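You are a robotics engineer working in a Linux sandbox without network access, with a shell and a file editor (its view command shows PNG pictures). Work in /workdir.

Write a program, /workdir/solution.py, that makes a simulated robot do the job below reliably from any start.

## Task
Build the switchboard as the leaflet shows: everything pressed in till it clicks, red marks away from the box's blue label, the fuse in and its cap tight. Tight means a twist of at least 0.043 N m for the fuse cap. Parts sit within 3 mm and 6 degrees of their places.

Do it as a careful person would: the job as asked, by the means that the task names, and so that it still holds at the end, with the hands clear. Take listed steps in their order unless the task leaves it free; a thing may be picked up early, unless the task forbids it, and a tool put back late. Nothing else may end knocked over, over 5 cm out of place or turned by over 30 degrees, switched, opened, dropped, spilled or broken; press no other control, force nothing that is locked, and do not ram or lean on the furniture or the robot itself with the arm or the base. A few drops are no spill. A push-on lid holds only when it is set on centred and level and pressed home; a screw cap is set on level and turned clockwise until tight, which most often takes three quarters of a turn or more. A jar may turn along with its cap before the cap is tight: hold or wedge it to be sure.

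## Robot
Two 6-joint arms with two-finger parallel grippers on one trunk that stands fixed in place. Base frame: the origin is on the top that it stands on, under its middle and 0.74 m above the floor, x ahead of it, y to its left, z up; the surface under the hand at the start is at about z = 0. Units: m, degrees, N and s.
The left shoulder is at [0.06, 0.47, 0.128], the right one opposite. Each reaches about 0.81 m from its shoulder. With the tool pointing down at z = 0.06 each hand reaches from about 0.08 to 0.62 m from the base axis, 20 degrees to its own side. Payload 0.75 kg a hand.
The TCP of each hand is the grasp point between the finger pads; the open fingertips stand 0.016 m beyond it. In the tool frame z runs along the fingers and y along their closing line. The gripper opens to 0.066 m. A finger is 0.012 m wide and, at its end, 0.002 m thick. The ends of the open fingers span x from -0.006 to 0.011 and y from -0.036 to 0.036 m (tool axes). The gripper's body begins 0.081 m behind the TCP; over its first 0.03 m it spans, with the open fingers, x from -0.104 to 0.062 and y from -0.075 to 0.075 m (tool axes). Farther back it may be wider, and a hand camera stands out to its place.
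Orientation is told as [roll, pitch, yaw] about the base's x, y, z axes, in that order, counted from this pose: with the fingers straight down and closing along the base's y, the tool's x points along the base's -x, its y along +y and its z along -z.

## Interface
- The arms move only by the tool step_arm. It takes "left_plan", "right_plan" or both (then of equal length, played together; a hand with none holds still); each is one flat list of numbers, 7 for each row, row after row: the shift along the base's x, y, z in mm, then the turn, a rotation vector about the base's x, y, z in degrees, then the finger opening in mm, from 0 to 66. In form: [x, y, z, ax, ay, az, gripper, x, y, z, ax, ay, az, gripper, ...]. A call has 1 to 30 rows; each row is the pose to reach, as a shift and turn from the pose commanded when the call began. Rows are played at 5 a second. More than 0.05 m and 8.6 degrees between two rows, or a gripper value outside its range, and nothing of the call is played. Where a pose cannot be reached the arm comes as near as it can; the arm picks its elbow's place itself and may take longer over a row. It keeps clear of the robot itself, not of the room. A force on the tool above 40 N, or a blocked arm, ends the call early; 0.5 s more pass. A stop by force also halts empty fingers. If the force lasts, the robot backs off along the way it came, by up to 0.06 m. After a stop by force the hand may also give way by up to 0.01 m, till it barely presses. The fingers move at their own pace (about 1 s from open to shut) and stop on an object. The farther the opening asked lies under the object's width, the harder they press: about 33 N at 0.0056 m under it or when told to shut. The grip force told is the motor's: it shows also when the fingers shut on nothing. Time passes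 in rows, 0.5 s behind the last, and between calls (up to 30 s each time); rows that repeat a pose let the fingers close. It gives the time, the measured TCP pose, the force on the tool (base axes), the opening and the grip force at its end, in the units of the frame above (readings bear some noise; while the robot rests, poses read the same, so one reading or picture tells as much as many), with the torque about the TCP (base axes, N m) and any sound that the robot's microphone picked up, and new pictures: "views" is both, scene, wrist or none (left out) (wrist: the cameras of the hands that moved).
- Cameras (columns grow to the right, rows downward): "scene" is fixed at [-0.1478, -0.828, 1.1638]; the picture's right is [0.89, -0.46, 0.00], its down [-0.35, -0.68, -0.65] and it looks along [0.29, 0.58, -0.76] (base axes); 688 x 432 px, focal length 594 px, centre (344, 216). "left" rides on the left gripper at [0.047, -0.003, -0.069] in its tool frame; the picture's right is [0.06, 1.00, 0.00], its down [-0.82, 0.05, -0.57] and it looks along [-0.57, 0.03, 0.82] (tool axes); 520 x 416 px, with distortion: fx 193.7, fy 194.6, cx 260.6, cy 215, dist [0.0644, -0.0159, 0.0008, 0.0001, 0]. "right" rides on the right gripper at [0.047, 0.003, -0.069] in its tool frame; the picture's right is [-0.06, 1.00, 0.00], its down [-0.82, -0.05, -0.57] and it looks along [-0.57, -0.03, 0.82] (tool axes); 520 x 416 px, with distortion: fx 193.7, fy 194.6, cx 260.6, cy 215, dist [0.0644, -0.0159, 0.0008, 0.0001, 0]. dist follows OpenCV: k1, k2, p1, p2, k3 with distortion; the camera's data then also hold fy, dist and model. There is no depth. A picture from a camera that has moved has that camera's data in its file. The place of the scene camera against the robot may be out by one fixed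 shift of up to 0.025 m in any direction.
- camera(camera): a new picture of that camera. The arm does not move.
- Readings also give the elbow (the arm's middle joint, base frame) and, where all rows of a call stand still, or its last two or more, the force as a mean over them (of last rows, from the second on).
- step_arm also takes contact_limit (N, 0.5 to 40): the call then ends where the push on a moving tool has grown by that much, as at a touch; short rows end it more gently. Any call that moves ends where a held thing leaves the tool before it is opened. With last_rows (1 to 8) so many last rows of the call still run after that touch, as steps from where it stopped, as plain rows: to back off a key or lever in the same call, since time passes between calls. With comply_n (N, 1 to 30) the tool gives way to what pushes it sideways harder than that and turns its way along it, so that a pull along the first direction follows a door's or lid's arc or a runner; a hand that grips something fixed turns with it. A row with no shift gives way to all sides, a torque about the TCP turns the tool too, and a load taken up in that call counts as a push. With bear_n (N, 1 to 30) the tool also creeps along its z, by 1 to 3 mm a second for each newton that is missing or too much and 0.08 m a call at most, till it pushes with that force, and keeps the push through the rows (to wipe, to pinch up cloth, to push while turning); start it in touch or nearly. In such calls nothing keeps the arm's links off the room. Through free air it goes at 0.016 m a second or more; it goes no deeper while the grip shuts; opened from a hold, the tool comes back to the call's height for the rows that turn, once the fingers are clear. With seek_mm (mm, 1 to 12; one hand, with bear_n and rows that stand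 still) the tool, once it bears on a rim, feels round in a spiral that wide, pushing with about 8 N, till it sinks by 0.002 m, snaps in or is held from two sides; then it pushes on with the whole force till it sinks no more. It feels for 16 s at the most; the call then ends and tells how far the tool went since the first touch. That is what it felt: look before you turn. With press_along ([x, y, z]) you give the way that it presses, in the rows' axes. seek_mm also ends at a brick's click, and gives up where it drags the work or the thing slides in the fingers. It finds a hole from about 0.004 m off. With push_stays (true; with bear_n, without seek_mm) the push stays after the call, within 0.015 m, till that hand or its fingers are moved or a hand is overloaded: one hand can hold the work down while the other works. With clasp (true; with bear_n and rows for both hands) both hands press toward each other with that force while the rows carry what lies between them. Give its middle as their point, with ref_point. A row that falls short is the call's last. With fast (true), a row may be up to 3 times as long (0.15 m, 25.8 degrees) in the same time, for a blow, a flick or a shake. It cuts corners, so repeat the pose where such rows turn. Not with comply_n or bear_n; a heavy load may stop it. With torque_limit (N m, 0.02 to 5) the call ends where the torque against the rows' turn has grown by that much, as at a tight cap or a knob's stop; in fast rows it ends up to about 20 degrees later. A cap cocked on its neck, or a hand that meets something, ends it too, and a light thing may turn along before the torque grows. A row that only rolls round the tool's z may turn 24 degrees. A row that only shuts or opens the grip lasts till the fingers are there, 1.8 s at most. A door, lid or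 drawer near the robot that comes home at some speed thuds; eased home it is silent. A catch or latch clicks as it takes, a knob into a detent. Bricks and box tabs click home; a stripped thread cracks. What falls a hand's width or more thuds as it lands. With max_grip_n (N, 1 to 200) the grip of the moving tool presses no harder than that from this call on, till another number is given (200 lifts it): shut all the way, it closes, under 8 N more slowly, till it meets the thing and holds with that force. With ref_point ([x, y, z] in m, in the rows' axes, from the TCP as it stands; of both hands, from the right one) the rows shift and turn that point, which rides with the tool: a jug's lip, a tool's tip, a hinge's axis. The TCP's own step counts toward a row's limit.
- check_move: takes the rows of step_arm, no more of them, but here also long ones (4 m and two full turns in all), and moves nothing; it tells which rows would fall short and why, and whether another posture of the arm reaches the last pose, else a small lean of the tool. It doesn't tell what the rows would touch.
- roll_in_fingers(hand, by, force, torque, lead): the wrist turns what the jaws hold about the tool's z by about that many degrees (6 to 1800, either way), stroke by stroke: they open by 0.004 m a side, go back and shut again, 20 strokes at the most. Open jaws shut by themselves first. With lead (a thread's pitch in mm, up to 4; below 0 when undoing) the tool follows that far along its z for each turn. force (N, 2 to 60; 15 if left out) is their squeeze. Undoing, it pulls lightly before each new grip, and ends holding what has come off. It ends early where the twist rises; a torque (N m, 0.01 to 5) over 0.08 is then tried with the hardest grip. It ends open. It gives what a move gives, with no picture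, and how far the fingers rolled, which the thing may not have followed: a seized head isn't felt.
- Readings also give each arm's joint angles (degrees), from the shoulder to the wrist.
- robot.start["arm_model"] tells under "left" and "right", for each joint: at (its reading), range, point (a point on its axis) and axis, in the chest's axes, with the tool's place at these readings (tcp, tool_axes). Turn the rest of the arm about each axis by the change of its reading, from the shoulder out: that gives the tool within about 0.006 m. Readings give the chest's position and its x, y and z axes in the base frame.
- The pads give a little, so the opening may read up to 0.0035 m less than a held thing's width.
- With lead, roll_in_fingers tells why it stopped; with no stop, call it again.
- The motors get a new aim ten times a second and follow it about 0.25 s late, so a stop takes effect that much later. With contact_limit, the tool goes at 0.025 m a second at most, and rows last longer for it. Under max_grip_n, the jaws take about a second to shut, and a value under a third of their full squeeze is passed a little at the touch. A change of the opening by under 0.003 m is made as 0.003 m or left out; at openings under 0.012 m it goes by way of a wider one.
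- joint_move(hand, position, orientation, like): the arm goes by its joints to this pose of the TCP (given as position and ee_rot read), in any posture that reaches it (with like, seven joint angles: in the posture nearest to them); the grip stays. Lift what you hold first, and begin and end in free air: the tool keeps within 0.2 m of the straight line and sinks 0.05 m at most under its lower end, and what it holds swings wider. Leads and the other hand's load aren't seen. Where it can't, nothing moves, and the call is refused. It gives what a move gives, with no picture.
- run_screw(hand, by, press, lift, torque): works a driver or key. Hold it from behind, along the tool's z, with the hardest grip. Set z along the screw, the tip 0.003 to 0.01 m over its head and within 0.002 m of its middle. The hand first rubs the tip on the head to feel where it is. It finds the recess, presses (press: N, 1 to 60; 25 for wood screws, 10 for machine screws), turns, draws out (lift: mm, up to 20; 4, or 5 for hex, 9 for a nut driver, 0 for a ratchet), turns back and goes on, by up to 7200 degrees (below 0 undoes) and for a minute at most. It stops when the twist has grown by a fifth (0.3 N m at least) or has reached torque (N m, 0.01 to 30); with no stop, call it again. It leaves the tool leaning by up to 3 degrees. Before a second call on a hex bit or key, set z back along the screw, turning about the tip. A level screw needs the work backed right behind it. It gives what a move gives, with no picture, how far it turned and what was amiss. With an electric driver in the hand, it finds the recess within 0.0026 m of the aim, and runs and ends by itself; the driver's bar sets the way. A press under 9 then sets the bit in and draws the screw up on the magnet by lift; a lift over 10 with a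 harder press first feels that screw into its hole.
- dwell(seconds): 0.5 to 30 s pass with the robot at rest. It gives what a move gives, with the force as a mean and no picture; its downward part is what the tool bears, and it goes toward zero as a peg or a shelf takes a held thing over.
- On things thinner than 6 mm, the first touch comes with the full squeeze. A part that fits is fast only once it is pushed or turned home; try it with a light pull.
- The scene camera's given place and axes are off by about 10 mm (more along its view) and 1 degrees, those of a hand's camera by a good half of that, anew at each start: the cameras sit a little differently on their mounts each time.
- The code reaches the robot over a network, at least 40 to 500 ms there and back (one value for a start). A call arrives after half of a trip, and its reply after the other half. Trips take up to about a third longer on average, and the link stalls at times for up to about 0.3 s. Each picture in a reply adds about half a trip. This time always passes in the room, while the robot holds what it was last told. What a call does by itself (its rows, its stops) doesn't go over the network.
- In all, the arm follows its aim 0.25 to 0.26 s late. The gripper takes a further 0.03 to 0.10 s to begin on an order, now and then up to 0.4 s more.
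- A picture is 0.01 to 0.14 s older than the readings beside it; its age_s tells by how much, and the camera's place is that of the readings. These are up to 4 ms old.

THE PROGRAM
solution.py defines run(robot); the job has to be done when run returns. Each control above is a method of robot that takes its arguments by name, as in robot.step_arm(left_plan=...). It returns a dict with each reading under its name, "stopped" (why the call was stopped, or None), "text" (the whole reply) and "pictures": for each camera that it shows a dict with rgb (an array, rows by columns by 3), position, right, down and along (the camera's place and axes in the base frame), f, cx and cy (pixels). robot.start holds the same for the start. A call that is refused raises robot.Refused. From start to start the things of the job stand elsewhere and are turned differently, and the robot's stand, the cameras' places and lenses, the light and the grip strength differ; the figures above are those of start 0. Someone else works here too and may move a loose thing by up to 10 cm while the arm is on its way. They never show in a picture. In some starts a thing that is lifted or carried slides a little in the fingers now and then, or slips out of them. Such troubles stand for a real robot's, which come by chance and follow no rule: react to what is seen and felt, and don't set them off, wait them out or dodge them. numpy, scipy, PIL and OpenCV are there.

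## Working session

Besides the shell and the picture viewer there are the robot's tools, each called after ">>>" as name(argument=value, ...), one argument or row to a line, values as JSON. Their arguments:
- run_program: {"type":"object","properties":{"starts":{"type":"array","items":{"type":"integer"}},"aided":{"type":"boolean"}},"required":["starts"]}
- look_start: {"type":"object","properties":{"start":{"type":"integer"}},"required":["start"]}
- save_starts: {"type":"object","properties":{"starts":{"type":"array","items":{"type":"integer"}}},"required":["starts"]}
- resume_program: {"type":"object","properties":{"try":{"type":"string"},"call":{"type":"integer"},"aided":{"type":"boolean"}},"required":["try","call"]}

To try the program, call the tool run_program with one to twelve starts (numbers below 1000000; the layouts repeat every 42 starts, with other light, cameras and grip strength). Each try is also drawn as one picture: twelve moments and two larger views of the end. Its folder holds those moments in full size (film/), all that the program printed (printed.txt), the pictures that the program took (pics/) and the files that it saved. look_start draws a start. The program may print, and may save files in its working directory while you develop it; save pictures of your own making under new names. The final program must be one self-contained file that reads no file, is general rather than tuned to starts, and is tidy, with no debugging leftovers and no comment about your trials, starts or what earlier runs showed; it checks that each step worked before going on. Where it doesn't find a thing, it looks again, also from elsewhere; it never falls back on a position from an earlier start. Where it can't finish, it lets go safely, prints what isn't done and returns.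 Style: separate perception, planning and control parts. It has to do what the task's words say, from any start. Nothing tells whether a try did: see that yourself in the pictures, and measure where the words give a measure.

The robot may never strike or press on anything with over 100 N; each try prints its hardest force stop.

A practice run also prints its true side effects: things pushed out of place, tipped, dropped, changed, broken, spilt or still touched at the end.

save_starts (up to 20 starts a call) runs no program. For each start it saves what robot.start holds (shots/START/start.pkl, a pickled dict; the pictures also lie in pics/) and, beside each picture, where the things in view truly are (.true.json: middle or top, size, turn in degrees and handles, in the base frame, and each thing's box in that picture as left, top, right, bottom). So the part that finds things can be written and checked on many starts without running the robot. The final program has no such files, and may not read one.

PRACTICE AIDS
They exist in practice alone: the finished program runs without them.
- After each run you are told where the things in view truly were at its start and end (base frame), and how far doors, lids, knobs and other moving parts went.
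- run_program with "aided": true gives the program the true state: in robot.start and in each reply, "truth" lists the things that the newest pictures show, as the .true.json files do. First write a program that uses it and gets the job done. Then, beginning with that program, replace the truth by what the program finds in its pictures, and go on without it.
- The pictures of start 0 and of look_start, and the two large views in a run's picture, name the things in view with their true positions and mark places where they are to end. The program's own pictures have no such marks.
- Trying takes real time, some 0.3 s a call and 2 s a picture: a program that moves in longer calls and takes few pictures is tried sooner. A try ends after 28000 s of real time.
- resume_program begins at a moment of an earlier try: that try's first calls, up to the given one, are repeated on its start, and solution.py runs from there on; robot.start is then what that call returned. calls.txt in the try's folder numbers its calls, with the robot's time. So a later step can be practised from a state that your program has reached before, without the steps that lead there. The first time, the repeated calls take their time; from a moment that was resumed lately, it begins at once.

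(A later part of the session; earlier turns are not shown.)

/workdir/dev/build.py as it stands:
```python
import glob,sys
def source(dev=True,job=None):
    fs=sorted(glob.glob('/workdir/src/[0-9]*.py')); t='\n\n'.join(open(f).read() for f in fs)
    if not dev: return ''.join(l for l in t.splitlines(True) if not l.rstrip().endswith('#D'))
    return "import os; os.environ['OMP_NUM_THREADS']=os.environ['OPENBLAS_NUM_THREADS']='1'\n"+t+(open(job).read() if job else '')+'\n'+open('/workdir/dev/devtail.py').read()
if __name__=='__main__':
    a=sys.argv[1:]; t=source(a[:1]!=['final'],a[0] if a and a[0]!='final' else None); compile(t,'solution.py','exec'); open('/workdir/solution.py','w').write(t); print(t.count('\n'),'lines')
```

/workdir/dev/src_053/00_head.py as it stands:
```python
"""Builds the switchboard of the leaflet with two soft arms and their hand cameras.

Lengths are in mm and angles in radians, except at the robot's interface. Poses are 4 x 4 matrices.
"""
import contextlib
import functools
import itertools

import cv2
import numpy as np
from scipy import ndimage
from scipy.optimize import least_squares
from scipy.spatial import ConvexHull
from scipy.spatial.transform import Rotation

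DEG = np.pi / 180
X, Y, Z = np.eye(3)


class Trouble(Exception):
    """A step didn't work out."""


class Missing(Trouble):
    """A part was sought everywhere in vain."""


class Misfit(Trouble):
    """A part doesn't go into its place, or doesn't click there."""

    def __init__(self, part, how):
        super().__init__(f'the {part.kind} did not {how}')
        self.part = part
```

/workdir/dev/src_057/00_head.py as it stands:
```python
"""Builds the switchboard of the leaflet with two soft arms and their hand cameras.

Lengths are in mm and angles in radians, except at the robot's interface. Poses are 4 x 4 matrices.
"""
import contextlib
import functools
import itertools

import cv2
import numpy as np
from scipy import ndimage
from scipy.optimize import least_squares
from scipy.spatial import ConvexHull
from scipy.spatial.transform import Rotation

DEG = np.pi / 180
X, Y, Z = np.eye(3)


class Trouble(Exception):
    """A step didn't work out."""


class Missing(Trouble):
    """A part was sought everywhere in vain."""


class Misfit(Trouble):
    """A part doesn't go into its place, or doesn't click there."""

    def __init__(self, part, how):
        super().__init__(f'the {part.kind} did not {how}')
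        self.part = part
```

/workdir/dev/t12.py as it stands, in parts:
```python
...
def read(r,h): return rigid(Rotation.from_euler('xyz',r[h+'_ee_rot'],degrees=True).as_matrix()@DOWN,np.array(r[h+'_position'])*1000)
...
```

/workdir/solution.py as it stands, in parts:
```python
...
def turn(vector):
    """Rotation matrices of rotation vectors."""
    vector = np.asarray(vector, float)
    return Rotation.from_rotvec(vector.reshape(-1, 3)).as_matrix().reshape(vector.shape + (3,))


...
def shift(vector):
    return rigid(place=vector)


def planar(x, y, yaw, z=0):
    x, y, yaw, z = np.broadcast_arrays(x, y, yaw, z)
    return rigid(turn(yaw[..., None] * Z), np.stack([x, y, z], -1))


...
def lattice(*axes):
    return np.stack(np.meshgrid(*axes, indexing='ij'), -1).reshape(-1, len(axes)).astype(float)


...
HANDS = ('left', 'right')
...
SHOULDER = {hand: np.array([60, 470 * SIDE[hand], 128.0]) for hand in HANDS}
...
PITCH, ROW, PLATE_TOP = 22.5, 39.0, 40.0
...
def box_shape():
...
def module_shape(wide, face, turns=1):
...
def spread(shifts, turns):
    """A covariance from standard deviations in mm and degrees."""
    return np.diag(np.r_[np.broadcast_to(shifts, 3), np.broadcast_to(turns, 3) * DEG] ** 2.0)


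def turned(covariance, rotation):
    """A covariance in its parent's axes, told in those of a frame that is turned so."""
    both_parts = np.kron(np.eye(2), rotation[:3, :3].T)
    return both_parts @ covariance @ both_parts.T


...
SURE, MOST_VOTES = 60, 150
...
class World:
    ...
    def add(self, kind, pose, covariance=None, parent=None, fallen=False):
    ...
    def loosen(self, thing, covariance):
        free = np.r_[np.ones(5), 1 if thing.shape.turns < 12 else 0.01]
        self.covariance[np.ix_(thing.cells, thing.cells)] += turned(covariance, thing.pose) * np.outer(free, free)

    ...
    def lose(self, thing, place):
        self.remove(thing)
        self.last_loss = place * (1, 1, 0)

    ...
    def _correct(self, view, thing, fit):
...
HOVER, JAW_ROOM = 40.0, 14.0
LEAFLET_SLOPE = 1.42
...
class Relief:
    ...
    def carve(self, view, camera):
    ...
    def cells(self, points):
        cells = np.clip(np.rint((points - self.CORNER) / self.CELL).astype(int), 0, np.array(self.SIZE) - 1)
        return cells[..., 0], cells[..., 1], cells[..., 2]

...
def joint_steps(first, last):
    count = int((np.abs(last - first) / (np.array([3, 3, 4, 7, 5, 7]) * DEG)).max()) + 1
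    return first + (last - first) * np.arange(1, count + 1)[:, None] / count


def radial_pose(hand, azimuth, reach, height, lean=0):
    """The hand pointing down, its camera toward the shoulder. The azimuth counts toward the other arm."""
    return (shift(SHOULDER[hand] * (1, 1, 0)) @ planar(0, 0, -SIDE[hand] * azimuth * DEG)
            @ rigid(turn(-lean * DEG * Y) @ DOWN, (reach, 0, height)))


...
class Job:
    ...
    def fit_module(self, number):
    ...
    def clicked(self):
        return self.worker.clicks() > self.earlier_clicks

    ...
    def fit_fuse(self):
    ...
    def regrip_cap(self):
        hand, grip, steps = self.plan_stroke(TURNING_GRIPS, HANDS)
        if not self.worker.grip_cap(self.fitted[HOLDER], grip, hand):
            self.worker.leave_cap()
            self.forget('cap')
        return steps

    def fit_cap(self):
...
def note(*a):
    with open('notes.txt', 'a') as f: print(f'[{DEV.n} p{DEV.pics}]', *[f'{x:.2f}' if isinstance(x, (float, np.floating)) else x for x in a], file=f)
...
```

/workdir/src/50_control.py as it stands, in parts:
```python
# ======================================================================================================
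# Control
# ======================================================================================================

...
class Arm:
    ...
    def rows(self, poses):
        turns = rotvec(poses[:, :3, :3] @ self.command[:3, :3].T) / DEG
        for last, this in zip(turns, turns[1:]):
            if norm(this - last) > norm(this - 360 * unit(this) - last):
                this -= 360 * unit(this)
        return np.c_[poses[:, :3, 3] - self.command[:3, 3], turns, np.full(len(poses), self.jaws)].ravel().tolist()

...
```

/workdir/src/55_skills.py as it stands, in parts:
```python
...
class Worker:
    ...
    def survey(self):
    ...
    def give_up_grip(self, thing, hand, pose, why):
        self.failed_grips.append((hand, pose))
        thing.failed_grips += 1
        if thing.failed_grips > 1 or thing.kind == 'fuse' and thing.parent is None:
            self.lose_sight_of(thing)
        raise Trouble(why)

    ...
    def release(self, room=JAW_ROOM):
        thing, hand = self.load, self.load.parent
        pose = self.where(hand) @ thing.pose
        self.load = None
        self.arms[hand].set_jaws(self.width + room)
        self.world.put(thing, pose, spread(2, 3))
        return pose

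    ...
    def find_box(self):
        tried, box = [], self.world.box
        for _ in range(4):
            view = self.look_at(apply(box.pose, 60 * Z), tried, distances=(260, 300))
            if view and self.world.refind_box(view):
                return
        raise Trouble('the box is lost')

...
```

```bash
cd /workdir; dev/n 059_start391 515 562 220; echo; dev/n 059_start387 410 420 200; echo; dev/n 059_start390 836 848 200; for d in runs/059_*; do grep "twist" $d/notes.txt | tail -1 | cut -c1-70;  grep "SEATED cap" $d/notes.txt | cut -c1-90; done
```

```text
[516 p114]   grip [ 0.44 -0.48 -0.13] opening 43.90 45.00
[518 p115]    SLID pilot light False 0.82 0.99 [ 0.26 -0.14 -0.4  -0.28  0.87  0.11]
[518 p115]   held [ 0.24  0.01  0.64  0.01  0.81 -0.3 ]
[520 p115]   plan pilot light 8.05 [('r', 5, 53, 1.6), ('l', 5, 0, 0.0), ('l', 1, 0, 0.4)] 12 3
[522 p115] stop right stopped in row 15 (right hand): the held thing left the tool; the commanded pose is now the measured one
[522 p115] TROUBLE the pilot light slipped out of the fingers
[523 p115]   SEARCH pilot light [114.17  25.92   0.  ] [[562.0, 83.0, 22.0], [-46.0, -153.0, 15.0], [564.0, -152.0, 22.0], [92.0, -43.0, 19.0], [-54.0, 135.0, 12.0], [562.0, 137.0, 12.0], [223.0, -298.0, 22.0], [-47.0, -
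[529 p116]   adopt? fuse holder True [53. 74. 11.] score 0.83 in 0.92 around 0.75 shown 1.00 0
[541 p116] stop right right hand out of reach, approached as far as the arm can: row 21 (row 21: the arm would meet the robot's body; short by 0.015 m and 0.0 degrees)
[549 p116] stop right right hand out of reach, approached as far as the arm can: row 2 (row 2: the arm would meet the robot's body; short by 0.019 m and 0.0 degrees)
[549 p116] TROUBLE the right arm was stopped on its way
[558 p117]   inspect pilot light 150.00 inf

[410 p98]   plan fuse holder 17.89 [('l', 0, 32, 4.3), ('l', 4, 52, 1.5), ('r', 4, 0, 0.0), ('r', 1, 0, 0.0)] 9 4
[417 p99]    measure fuse holder False score 0.13 len 332 in 0.76 shown 1.00 d [ 1.76  0.55 -0.29 -0.83 -0.54 -0.11]
[417 p99]   take fuse holder 16 True [-0.03  0.08 -0.03  0.07  0.07 -0.01]
[418 p99] stop left left hand out of reach, approached as far as the arm can: row 1 (row 1: the arm would meet the robot's body; short by 0.007 m and 0.0 degrees)
[418 p99] TROUBLE the hand could not get down to the fuse holder

[837 p183]   insert [0. 0. 0.] [ 0.6  -0.73 -1.77 -0.03  0.03  0.06]
[837 p183]   inserted [ 0.6  -0.73 -1.77 -0.03  0.03  0.06]
[840 p184]   plugged? 1.44 67.79
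[840 p184]   SEATED fuse
[840 p184] CHECKPOINT 1 call 840
[841 p184]   plan fuse cap 7.46 [('r', 0, 14, 0.1), ('r', 1, 14, 1.3)] 2 2
[845 p185]   take fuse cap 16 True [-0.14  0.   -0.03 -0.02 -0.05  0.  ]
[846 p185] stop right right hand out of reach, approached as far as the arm can: row 1 (row 1: the arm would meet the robot's body; short by 0.005 m and 0.0 degrees)
[846 p185] TROUBLE the hand could not get down to the fuse cap
[1087 p210]    twist 888 0.27 0.02 0.00 box 0.91
[1091 p211]   SEATED cap 888 [ 0.12  0.05 -0.54 -0.2   0.24 -0.  ]
[973 p187]    twist 728 0.18 0.01 0.00 box -0.00
[977 p188]   SEATED cap 728 [-0.01  0.09 -0.69 -0.06  0.14  0.  ]
[1133 p220]    twist 752 0.22 0.02 0.00 box 0.76
[1137 p221]   SEATED cap 752 [ 0.08 -0.19 -0.7   0.07  0.06 -0.  ]
[1093 p212]    twist 728 0.09 0.01 0.00 box 0.03
[1097 p213]   SEATED cap 728 [-0.04  0.17 -0.26 -0.07 -0.12 -0.  ]
[1108 p215]    twist 728 0.18 0.02 0.00 box 0.08
[1112 p216]   SEATED cap 728 [ 0.11 -0.03 -0.65 -0.05  0.04 -0.  ]
[1083 p216]    twist 728 0.12 0.01 0.00 box 0.12
[1087 p217]   SEATED cap 728 [-0.07  0.13 -0.37 -0.05 -0.23 -0.  ]
[1076 p204]    twist 728 0.22 0.01 0.00 box 0.23
[1080 p205]   SEATED cap 728 [ 0.07 -0.   -0.38 -0.06  0.05 -0.  ]
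[1076 p210]    twist 728 0.14 0.01 0.00 box 0.20
[1080 p211]   SEATED cap 728 [-0.07 -0.15 -0.63  0.04 -0.08  0.  ]
[1287 p230]    twist 728 0.25 0.02 0.00 box 0.77
[1291 p231]   SEATED cap 728 [ 0.1   0.02 -0.43  0.14  0.05 -0.  ]
[1001 p201]    twist 728 0.29 0.01 0.00 box 1.35
[1005 p202]   SEATED cap 728 [-0.02 -0.13 -1.07  0.09 -0.02  0.  ]
[967 p191]    twist 728 0.24 0.01 0.00 box 0.35
[971 p192]   SEATED cap 728 [-0.04  0.1  -0.09  0.14 -0.05  0.  ]
[1274 p244]    twist 728 0.20 0.02 0.00 box 0.31
[1278 p245]   SEATED cap 728 [-0.01  0.12 -0.94 -0.07 -0.08  0.  ]
```

```bash
cd /workdir; for d in runs/05[5-9]_*; do echo -n "$(basename $d | cut -c10-): "; grep "plugged" $d/notes.txt | awk '{printf "%s@%d ", $4,$5}'; echo -n " | "; done; echo; cat runs/059_start386/printed.txt; grep "twist" runs/059_start386/notes.txt | tail -4; grep "twist\|stroke" runs/059_start383/notes.txt | tail -12
```

```text
360: 3.32@66  | 361: 2.97@75 3.00@84  | 362:  | 363: 5.20@73  | 364: 3.03@71  | 365: 3.60@78  | 366: 3.10@67  | 367: 1.70@70  | 368:  | 369: 3.75@82 3.16@85  | 370: 2.11@70  | 371: 3.30@64  | 372: 2.99@71  | 373: 2.58@80  | 374: 3.60@84 3.56@85  | 375: 2.32@74  | 376: 5.25@82  | 377: 2.32@79 2.81@85  | 378: 2.87@68  | 379: 1.23@67 3.60@85  | 380: 3.57@68  | 381: 2.36@69  | 382: 2.43@72 3.73@85  | 383: 3.76@85 4.14@84  | 384: 3.02@70  | 385: 3.12@77  | 386: 3.91@68  | 387: 1.91@67  | 388: 4.30@70  | 389: 4.65@85 3.59@85  | 390: 1.44@67  | 391: 2.41@80  | 392: 2.59@71  | 393: 3.33@68  | 394: 3.39@84  | 
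[1072 p209]    twist 704 0.03 0.01 0.00 box 0.05
[1079 p210]    twist 712 0.03 0.01 0.00 box 0.02
[1086 p211]    twist 720 0.04 0.01 0.00 box 0.07
[1093 p212]    twist 728 0.09 0.01 0.00 box 0.03
[921 p194]   stroke left 160 [ 0.  0. -1.]
[935 p197]    twist 312 -0.01 0.01 0.00 box 0.04
[944 p198]    twist 336 0.01 0.01 0.00 box 0.13
[962 p198]   stroke left 152 [ 0.  0. -1.]
[994 p200]   stroke left 152 [ 0.  0. -1.]
[1026 p202]   stroke left 152 [ 0.  0. -1.]
[1049 p205]    twist 824 -0.00 0.02 0.00 box 0.33
[1056 p206]    twist 832 0.00 0.02 0.00 box 0.08
[1066 p207]    twist 864 0.02 0.02 0.00 box -0.07
[1073 p208]    twist 872 0.04 0.02 0.00 box 0.04
[1080 p209]    twist 880 0.07 0.02 0.00 box -0.03
[1087 p210]    twist 888 0.27 0.02 0.00 box 0.91
```

```bash
cd /workdir; python - <<'E'
t=open('src/00_head.py').read()
t=t.replace('''Lengths are in mm and angles''','''Perception fits models of the parts to the pictures, and keeps a map of the parts and of the arms' errors.
Planning chooses grips, regrips, viewpoints and routes on that map. Control moves the arms. The job takes the
leaflet's steps in their order, and checks each by sound, touch or sight before it goes on.

Lengths are in mm and angles''')
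open('src/00_head.py','w').write(t)
E
dev/e <<'E'
def doc(k,head,text):
    ind=' '*(len(head)-len(head.lstrip())+4)
    sub(k,head+'\n',head+'\n'+ind+'"""'+text+'"""\n')
doc(G,'def planar(x, y, yaw, z=0):','Upright poses.')
doc(G,'def lattice(*axes):',"All combinations of the axes' values, one to a row.")
doc(P,'def box_shape():','Four walls, a plate with two rows of slots, and the dark inside.')
doc(P,'def module_shape(wide, face, turns=1):','A dark body with a chamfered foot, a white cap, and the solids of its face.')
doc(W,'    def add(self, kind, pose, covariance=None, parent=None, fallen=False):',"Takes a thing into the map, in the filter's first free cells.")
doc(W,'    def loosen(self, thing, covariance):',"Adds to the doubt about a thing's pose, in its parent's axes.")
doc(W,'    def lose(self, thing, place):','Drops a thing from the map, and notes where to begin the search for it.')
doc(W,'    def _correct(self, view, thing, fit):',"The filter's update from one fit.")
doc(L,'    def carve(self, view, camera):','Lowers the heights under the lines of sight of one picture.')
doc(L,'def radial_pose(hand, azimuth, reach, height, lean=0):','X') if 0 else 0
doc(L,'def joint_steps(first, last):','Joint angles on the straight way between two postures, a row apart.')
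doc(C,'    def rows(self, poses):',"Poses as the robot's rows: shifts and turns from the standing command.")
doc(S,'    def survey(self):','Calibrates the cameras, and maps the table from above with each hand in turn.')
doc(S,'    def give_up_grip(self, thing, hand, pose, why):',"Notes a grip that isn't to be tried again.")
doc(S,'    def release(self, room=JAW_ROOM):','Opens the jaws by so much, and tells where the load was let go.')
doc(S,'    def find_box(self):','Looks for the box after it has been moved.')
doc(J,'    def fit_module(self, number):','Sets a module into its slot, checks its face there, and presses it home.')
doc(J,'    def clicked(self):','Whether a click was heard since this step began.')
doc(J,'    def fit_fuse(self):','Stands the fuse in its holder, either end first.')
doc(J,'    def regrip_cap(self):','Grips the cap on its neck for another stroke, and tells by how many steps it can be turned.')
doc(J,'    def fit_cap(self):','Turns the cap stroke by stroke till it is tight, and checks that it is down on its seat.')
sub(P,"PITCH, ROW, PLATE_TOP =","# The box's slots, and heights in the frames of a module and of the knob.\nPITCH, ROW, PLATE_TOP =")
sub(W,"PICTURE_NOISE = spread(0.15, 0.07)\n","PICTURE_NOISE = spread(0.15, 0.07)\n# How far a held part may have slid, a fallen one may lie askew, and a standing one may have been nudged.\n")
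sub(W,"SURE, MOST_VOTES = 60, 150","# The lead in votes that settles a part's kind and way round, and the most that one picture can give.\nSURE, MOST_VOTES = 60, 150")
sub(C,"FRICTION_BAND = np.array","# For each joint: how far it trails its aim, how far it sags for a unit of load, and its spring.\nFRICTION_BAND = np.array")
sub(S,"HOPS = np.array","# The offsets, in units of its lead-in, at which a part is offered to its place.\nHOPS = np.array")
sub(S,"TIGHT = 2 * 0.043  # N m","TIGHT = 2 * 0.043  # N m: twice the twist that is asked for, since its reading is noisy")
sub(S,"""        self.troubles = Trouble, robot.Refused, np.linalg.LinAlgError
""","""        # A fit that breaks down on a poor picture is met like any other trouble.
        self.troubles = Trouble, robot.Refused, ValueError, IndexError, cv2.error
""")
sub(J,"note('TROUBLE', trouble)  #D","note('TROUBLE', trouble, '' if isinstance(trouble, Trouble) else 'CRASH ' + _tb.format_exc())  #D")
sub(L,"HOVER, JAW_ROOM = 40.0, 14.0\nLEAFLET_SLOPE = 1.42","# How high the hand waits over a place, how much wider than a part the jaws open, and how steeply the leaflet stands.\nHOVER, JAW_ROOM, LEAFLET_SLOPE = 40.0, 14.0, 1.42")
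sub(L,"\n\nPOSTS = [(FEET[0][0], 40)] + [(SHOULDER[hand][:2], 70) for hand in HANDS]\n","")
sub(W,"\n\nFEET = [(np.zeros(2), 55)] + [(SHOULDER[hand][:2], 100) for hand in HANDS]\n","")
sub(P,"FUSE_IN_BLOCK = shift(5 * Z)","""# The same as circles, each a middle and a radius: on the table, and higher up.
FEET = [(np.zeros(2), 55)] + [(SHOULDER[hand][:2], 100) for hand in HANDS]
POSTS = [(np.zeros(2), 40)] + [(SHOULDER[hand][:2], 70) for hand in HANDS]

FUSE_IN_BLOCK = shift(5 * Z)""")
E
python - <<'E'
t=open('/workdir/src/50_control.py').read()
t=t.replace("# Control\n","# Control: one arm\n"); open('/workdir/src/50_control.py','w').write(t)
t=open('/workdir/src/55_skills.py').read()
bar='# '+'='*102+'\n'
open('/workdir/src/55_skills.py','w').write(bar+'# Control: skills\n'+bar+'\n'+t)
E
python dev/build.py final; awk 'length>120' solution.py; grep -n "note(\|checkpoint\|fallen_case\|VERBOSE\|_tb\|open(" solution.py; python - <<'E'
import re
t=open('/workdir/solution.py').read()
print([t[:m.start()].count('\n') for m in re.finditer(r'\n{4,}',t)], [t[:m.start()].count('\n') for m in re.finditer(r'[^\n]\n{1,2}(def|class) ',t)])
E
python dev/build.py; python -c "import solution" && echo ok
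```

```text
2751 lines
1598:    def in_the_open(self, place):
2479:            for place in [place for place in world.open_riddles() if self.planner.in_the_open(place)][:8]:
[] [41, 847]
2855 lines
ok
```

```bash
cd /workdir; dev/e <<'E'
sub(G,"=\n\ndef turn(","=\n\n\ndef turn(")
sub(W,"=\n\ndef spread(","=\n\n\ndef spread(")
E
python dev/build.py; rm -rf __pycache__
```

```text
2857 lines
```

>>> run_program(
  starts=[395,396],
)

```text
start 395: the program ran to its end; ended at 1843 s after 979 calls; force stops 0; side effects: none; picture: runs/060_start395/film.png
truly, at the start (base frame, m): switchboard box middle [0.216, 0.007, 0.02], turned 145.0 degrees; switch module middle [0.275, 0.196, 0.011], turned 169.0 degrees; socket module middle [0.532, -0.354, 0.016], turned -157.0 degrees; switch module middle [0.471, 0.333, 0.011], turned 33.0 degrees; socket module middle [0.487, -0.076, 0.016], turned -14.0 degrees; fuse holder module middle [0.398, -0.13, 0.011], turned -64.0 degrees; pilot light module middle [0.214, 0.286, 0.01], turned 30.0 degrees; switch module middle [0.351, 0.27, 0.011], turned 41.0 degrees; bell push module middle [0.514, 0.031, 0.01], turned 139.0 degrees; fan regulator module middle [0.291, -0.272, 0.021], turned 109.0 degrees; regulator knob middle [0.327, -0.204, 0.008], turned -102.0 degrees; fuse cap middle [0.132, -0.186, 0.009], turned -82.0 degrees; cover frame middle [0.445, 0.152, 0.004], turned -34.0 degrees; cover frame middle [0.508, -0.196, 0.004], turned -92.0 degrees; fuse block middle [0.262, -0.338, 0.008], turned -90.0 degrees; switchboard leaflet middle [0.663, 0.018, 0.133], turned -90.0 degrees
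truly, at the end (base frame, m): switchboard box middle [0.216, 0.006, 0.02], turned 144.0 degrees; cartridge fuse middle [0.284, 0.006, 0.045], turned -98.0 degrees; switch module middle [0.184, -0.019, 0.035], turned 145.0 degrees; socket module middle [0.157, 0.001, 0.034], turned 144.0 degrees; switch module middle [0.247, 0.031, 0.035], turned 144.0 degrees; socket module middle [0.211, -0.038, 0.034], turned 145.0 degrees; fuse holder module middle [0.285, 0.006, 0.036], turned -36.0 degrees; pilot light module middle [0.266, 0.018, 0.035], turned 144.0 degrees; switch module middle [0.239, -0.058, 0.035], turned 144.0 degrees; bell push module middle [0.229, 0.044, 0.035], turned 144.0 degrees; fan regulator module middle [0.202, 0.064, 0.039], turned 144.0 degrees; regulator knob middle [0.202, 0.064, 0.058], turned 144.0 degrees; fuse cap middle [0.285, 0.006, 0.058], turned -141.0 degrees; cover frame middle [0.239, 0.038, 0.044], turned -36.0 degrees; cover frame middle [0.193, -0.025, 0.044], turned -35.0 degrees; wide lamp collar middle [0.26, 0.52, 0.006], turned -90.0 degrees

start 396: the program ran to its end; ended at 1756 s after 1038 calls; force stops 0; side effects: none; picture: runs/060_start396/film.png
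truly, at the start (base frame, m): switchboard box middle [0.393, -0.003, 0.02], turned -92.0 degrees; switch module middle [0.524, 0.09, 0.011], turned 4.0 degrees; socket module middle [0.183, -0.404, 0.016], turned -99.0 degrees; switch module middle [0.195, 0.39, 0.011], turned 159.0 degrees; socket module middle [0.447, -0.38, 0.016], turned -106.0 degrees; fuse holder module middle [0.213, -0.101, 0.011], turned 164.0 degrees; pilot light module middle [0.323, 0.178, 0.01], turned 5.0 degrees; switch module middle [0.229, 0.047, 0.011], turned -98.0 degrees; bell push module middle [0.287, 0.298, 0.01], turned 41.0 degrees; fan regulator module middle [0.277, -0.198, 0.021], turned -42.0 degrees; regulator knob middle [0.19, 0.109, 0.008], turned -3.0 degrees; fuse cap middle [0.537, -0.035, 0.009], turned -128.0 degrees; cover frame middle [0.487, 0.265, 0.004], turned -88.0 degrees; cover frame middle [0.442, -0.223, 0.004], turned -95.0 degrees; fuse block middle [0.291, -0.283, 0.008], turned -106.0 degrees; switchboard leaflet middle [0.669, 0.005, 0.133], turned -90.0 degrees
truly, at the end (base frame, m): switchboard box middle [0.393, -0.003, 0.02], turned -92.0 degrees; switch module middle [0.432, -0.015, 0.035], turned -92.0 degrees; socket module middle [0.43, -0.049, 0.034], turned -92.0 degrees; switch module middle [0.355, 0.01, 0.035], turned -92.0 degrees; socket module middle [0.433, 0.018, 0.034], turned -92.0 degrees; fuse holder module middle [0.356, 0.055, 0.036], turned 88.0 degrees; pilot light module middle [0.355, 0.032, 0.034], turned -92.0 degrees; switch module middle [0.434, 0.052, 0.036], turned -92.0 degrees; bell push module middle [0.353, -0.013, 0.035], turned -92.0 degrees; fan regulator module middle [0.352, -0.046, 0.039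], turned -92.0 degrees; regulator knob middle [0.352, -0.046, 0.058], turned -92.0 degrees; fuse cap middle [0.356, 0.055, 0.058], turned -76.0 degrees; cover frame middle [0.354, -0.001, 0.044], turned -92.0 degrees; cover frame middle [0.432, -0.004, 0.044], turned 88.0 degrees; wide lamp collar middle [0.26, 0.52, 0.006], turned -90.0 degrees; long lamp stem middle [0.26, 0.6, 0.04], turned -90.0 degrees
```

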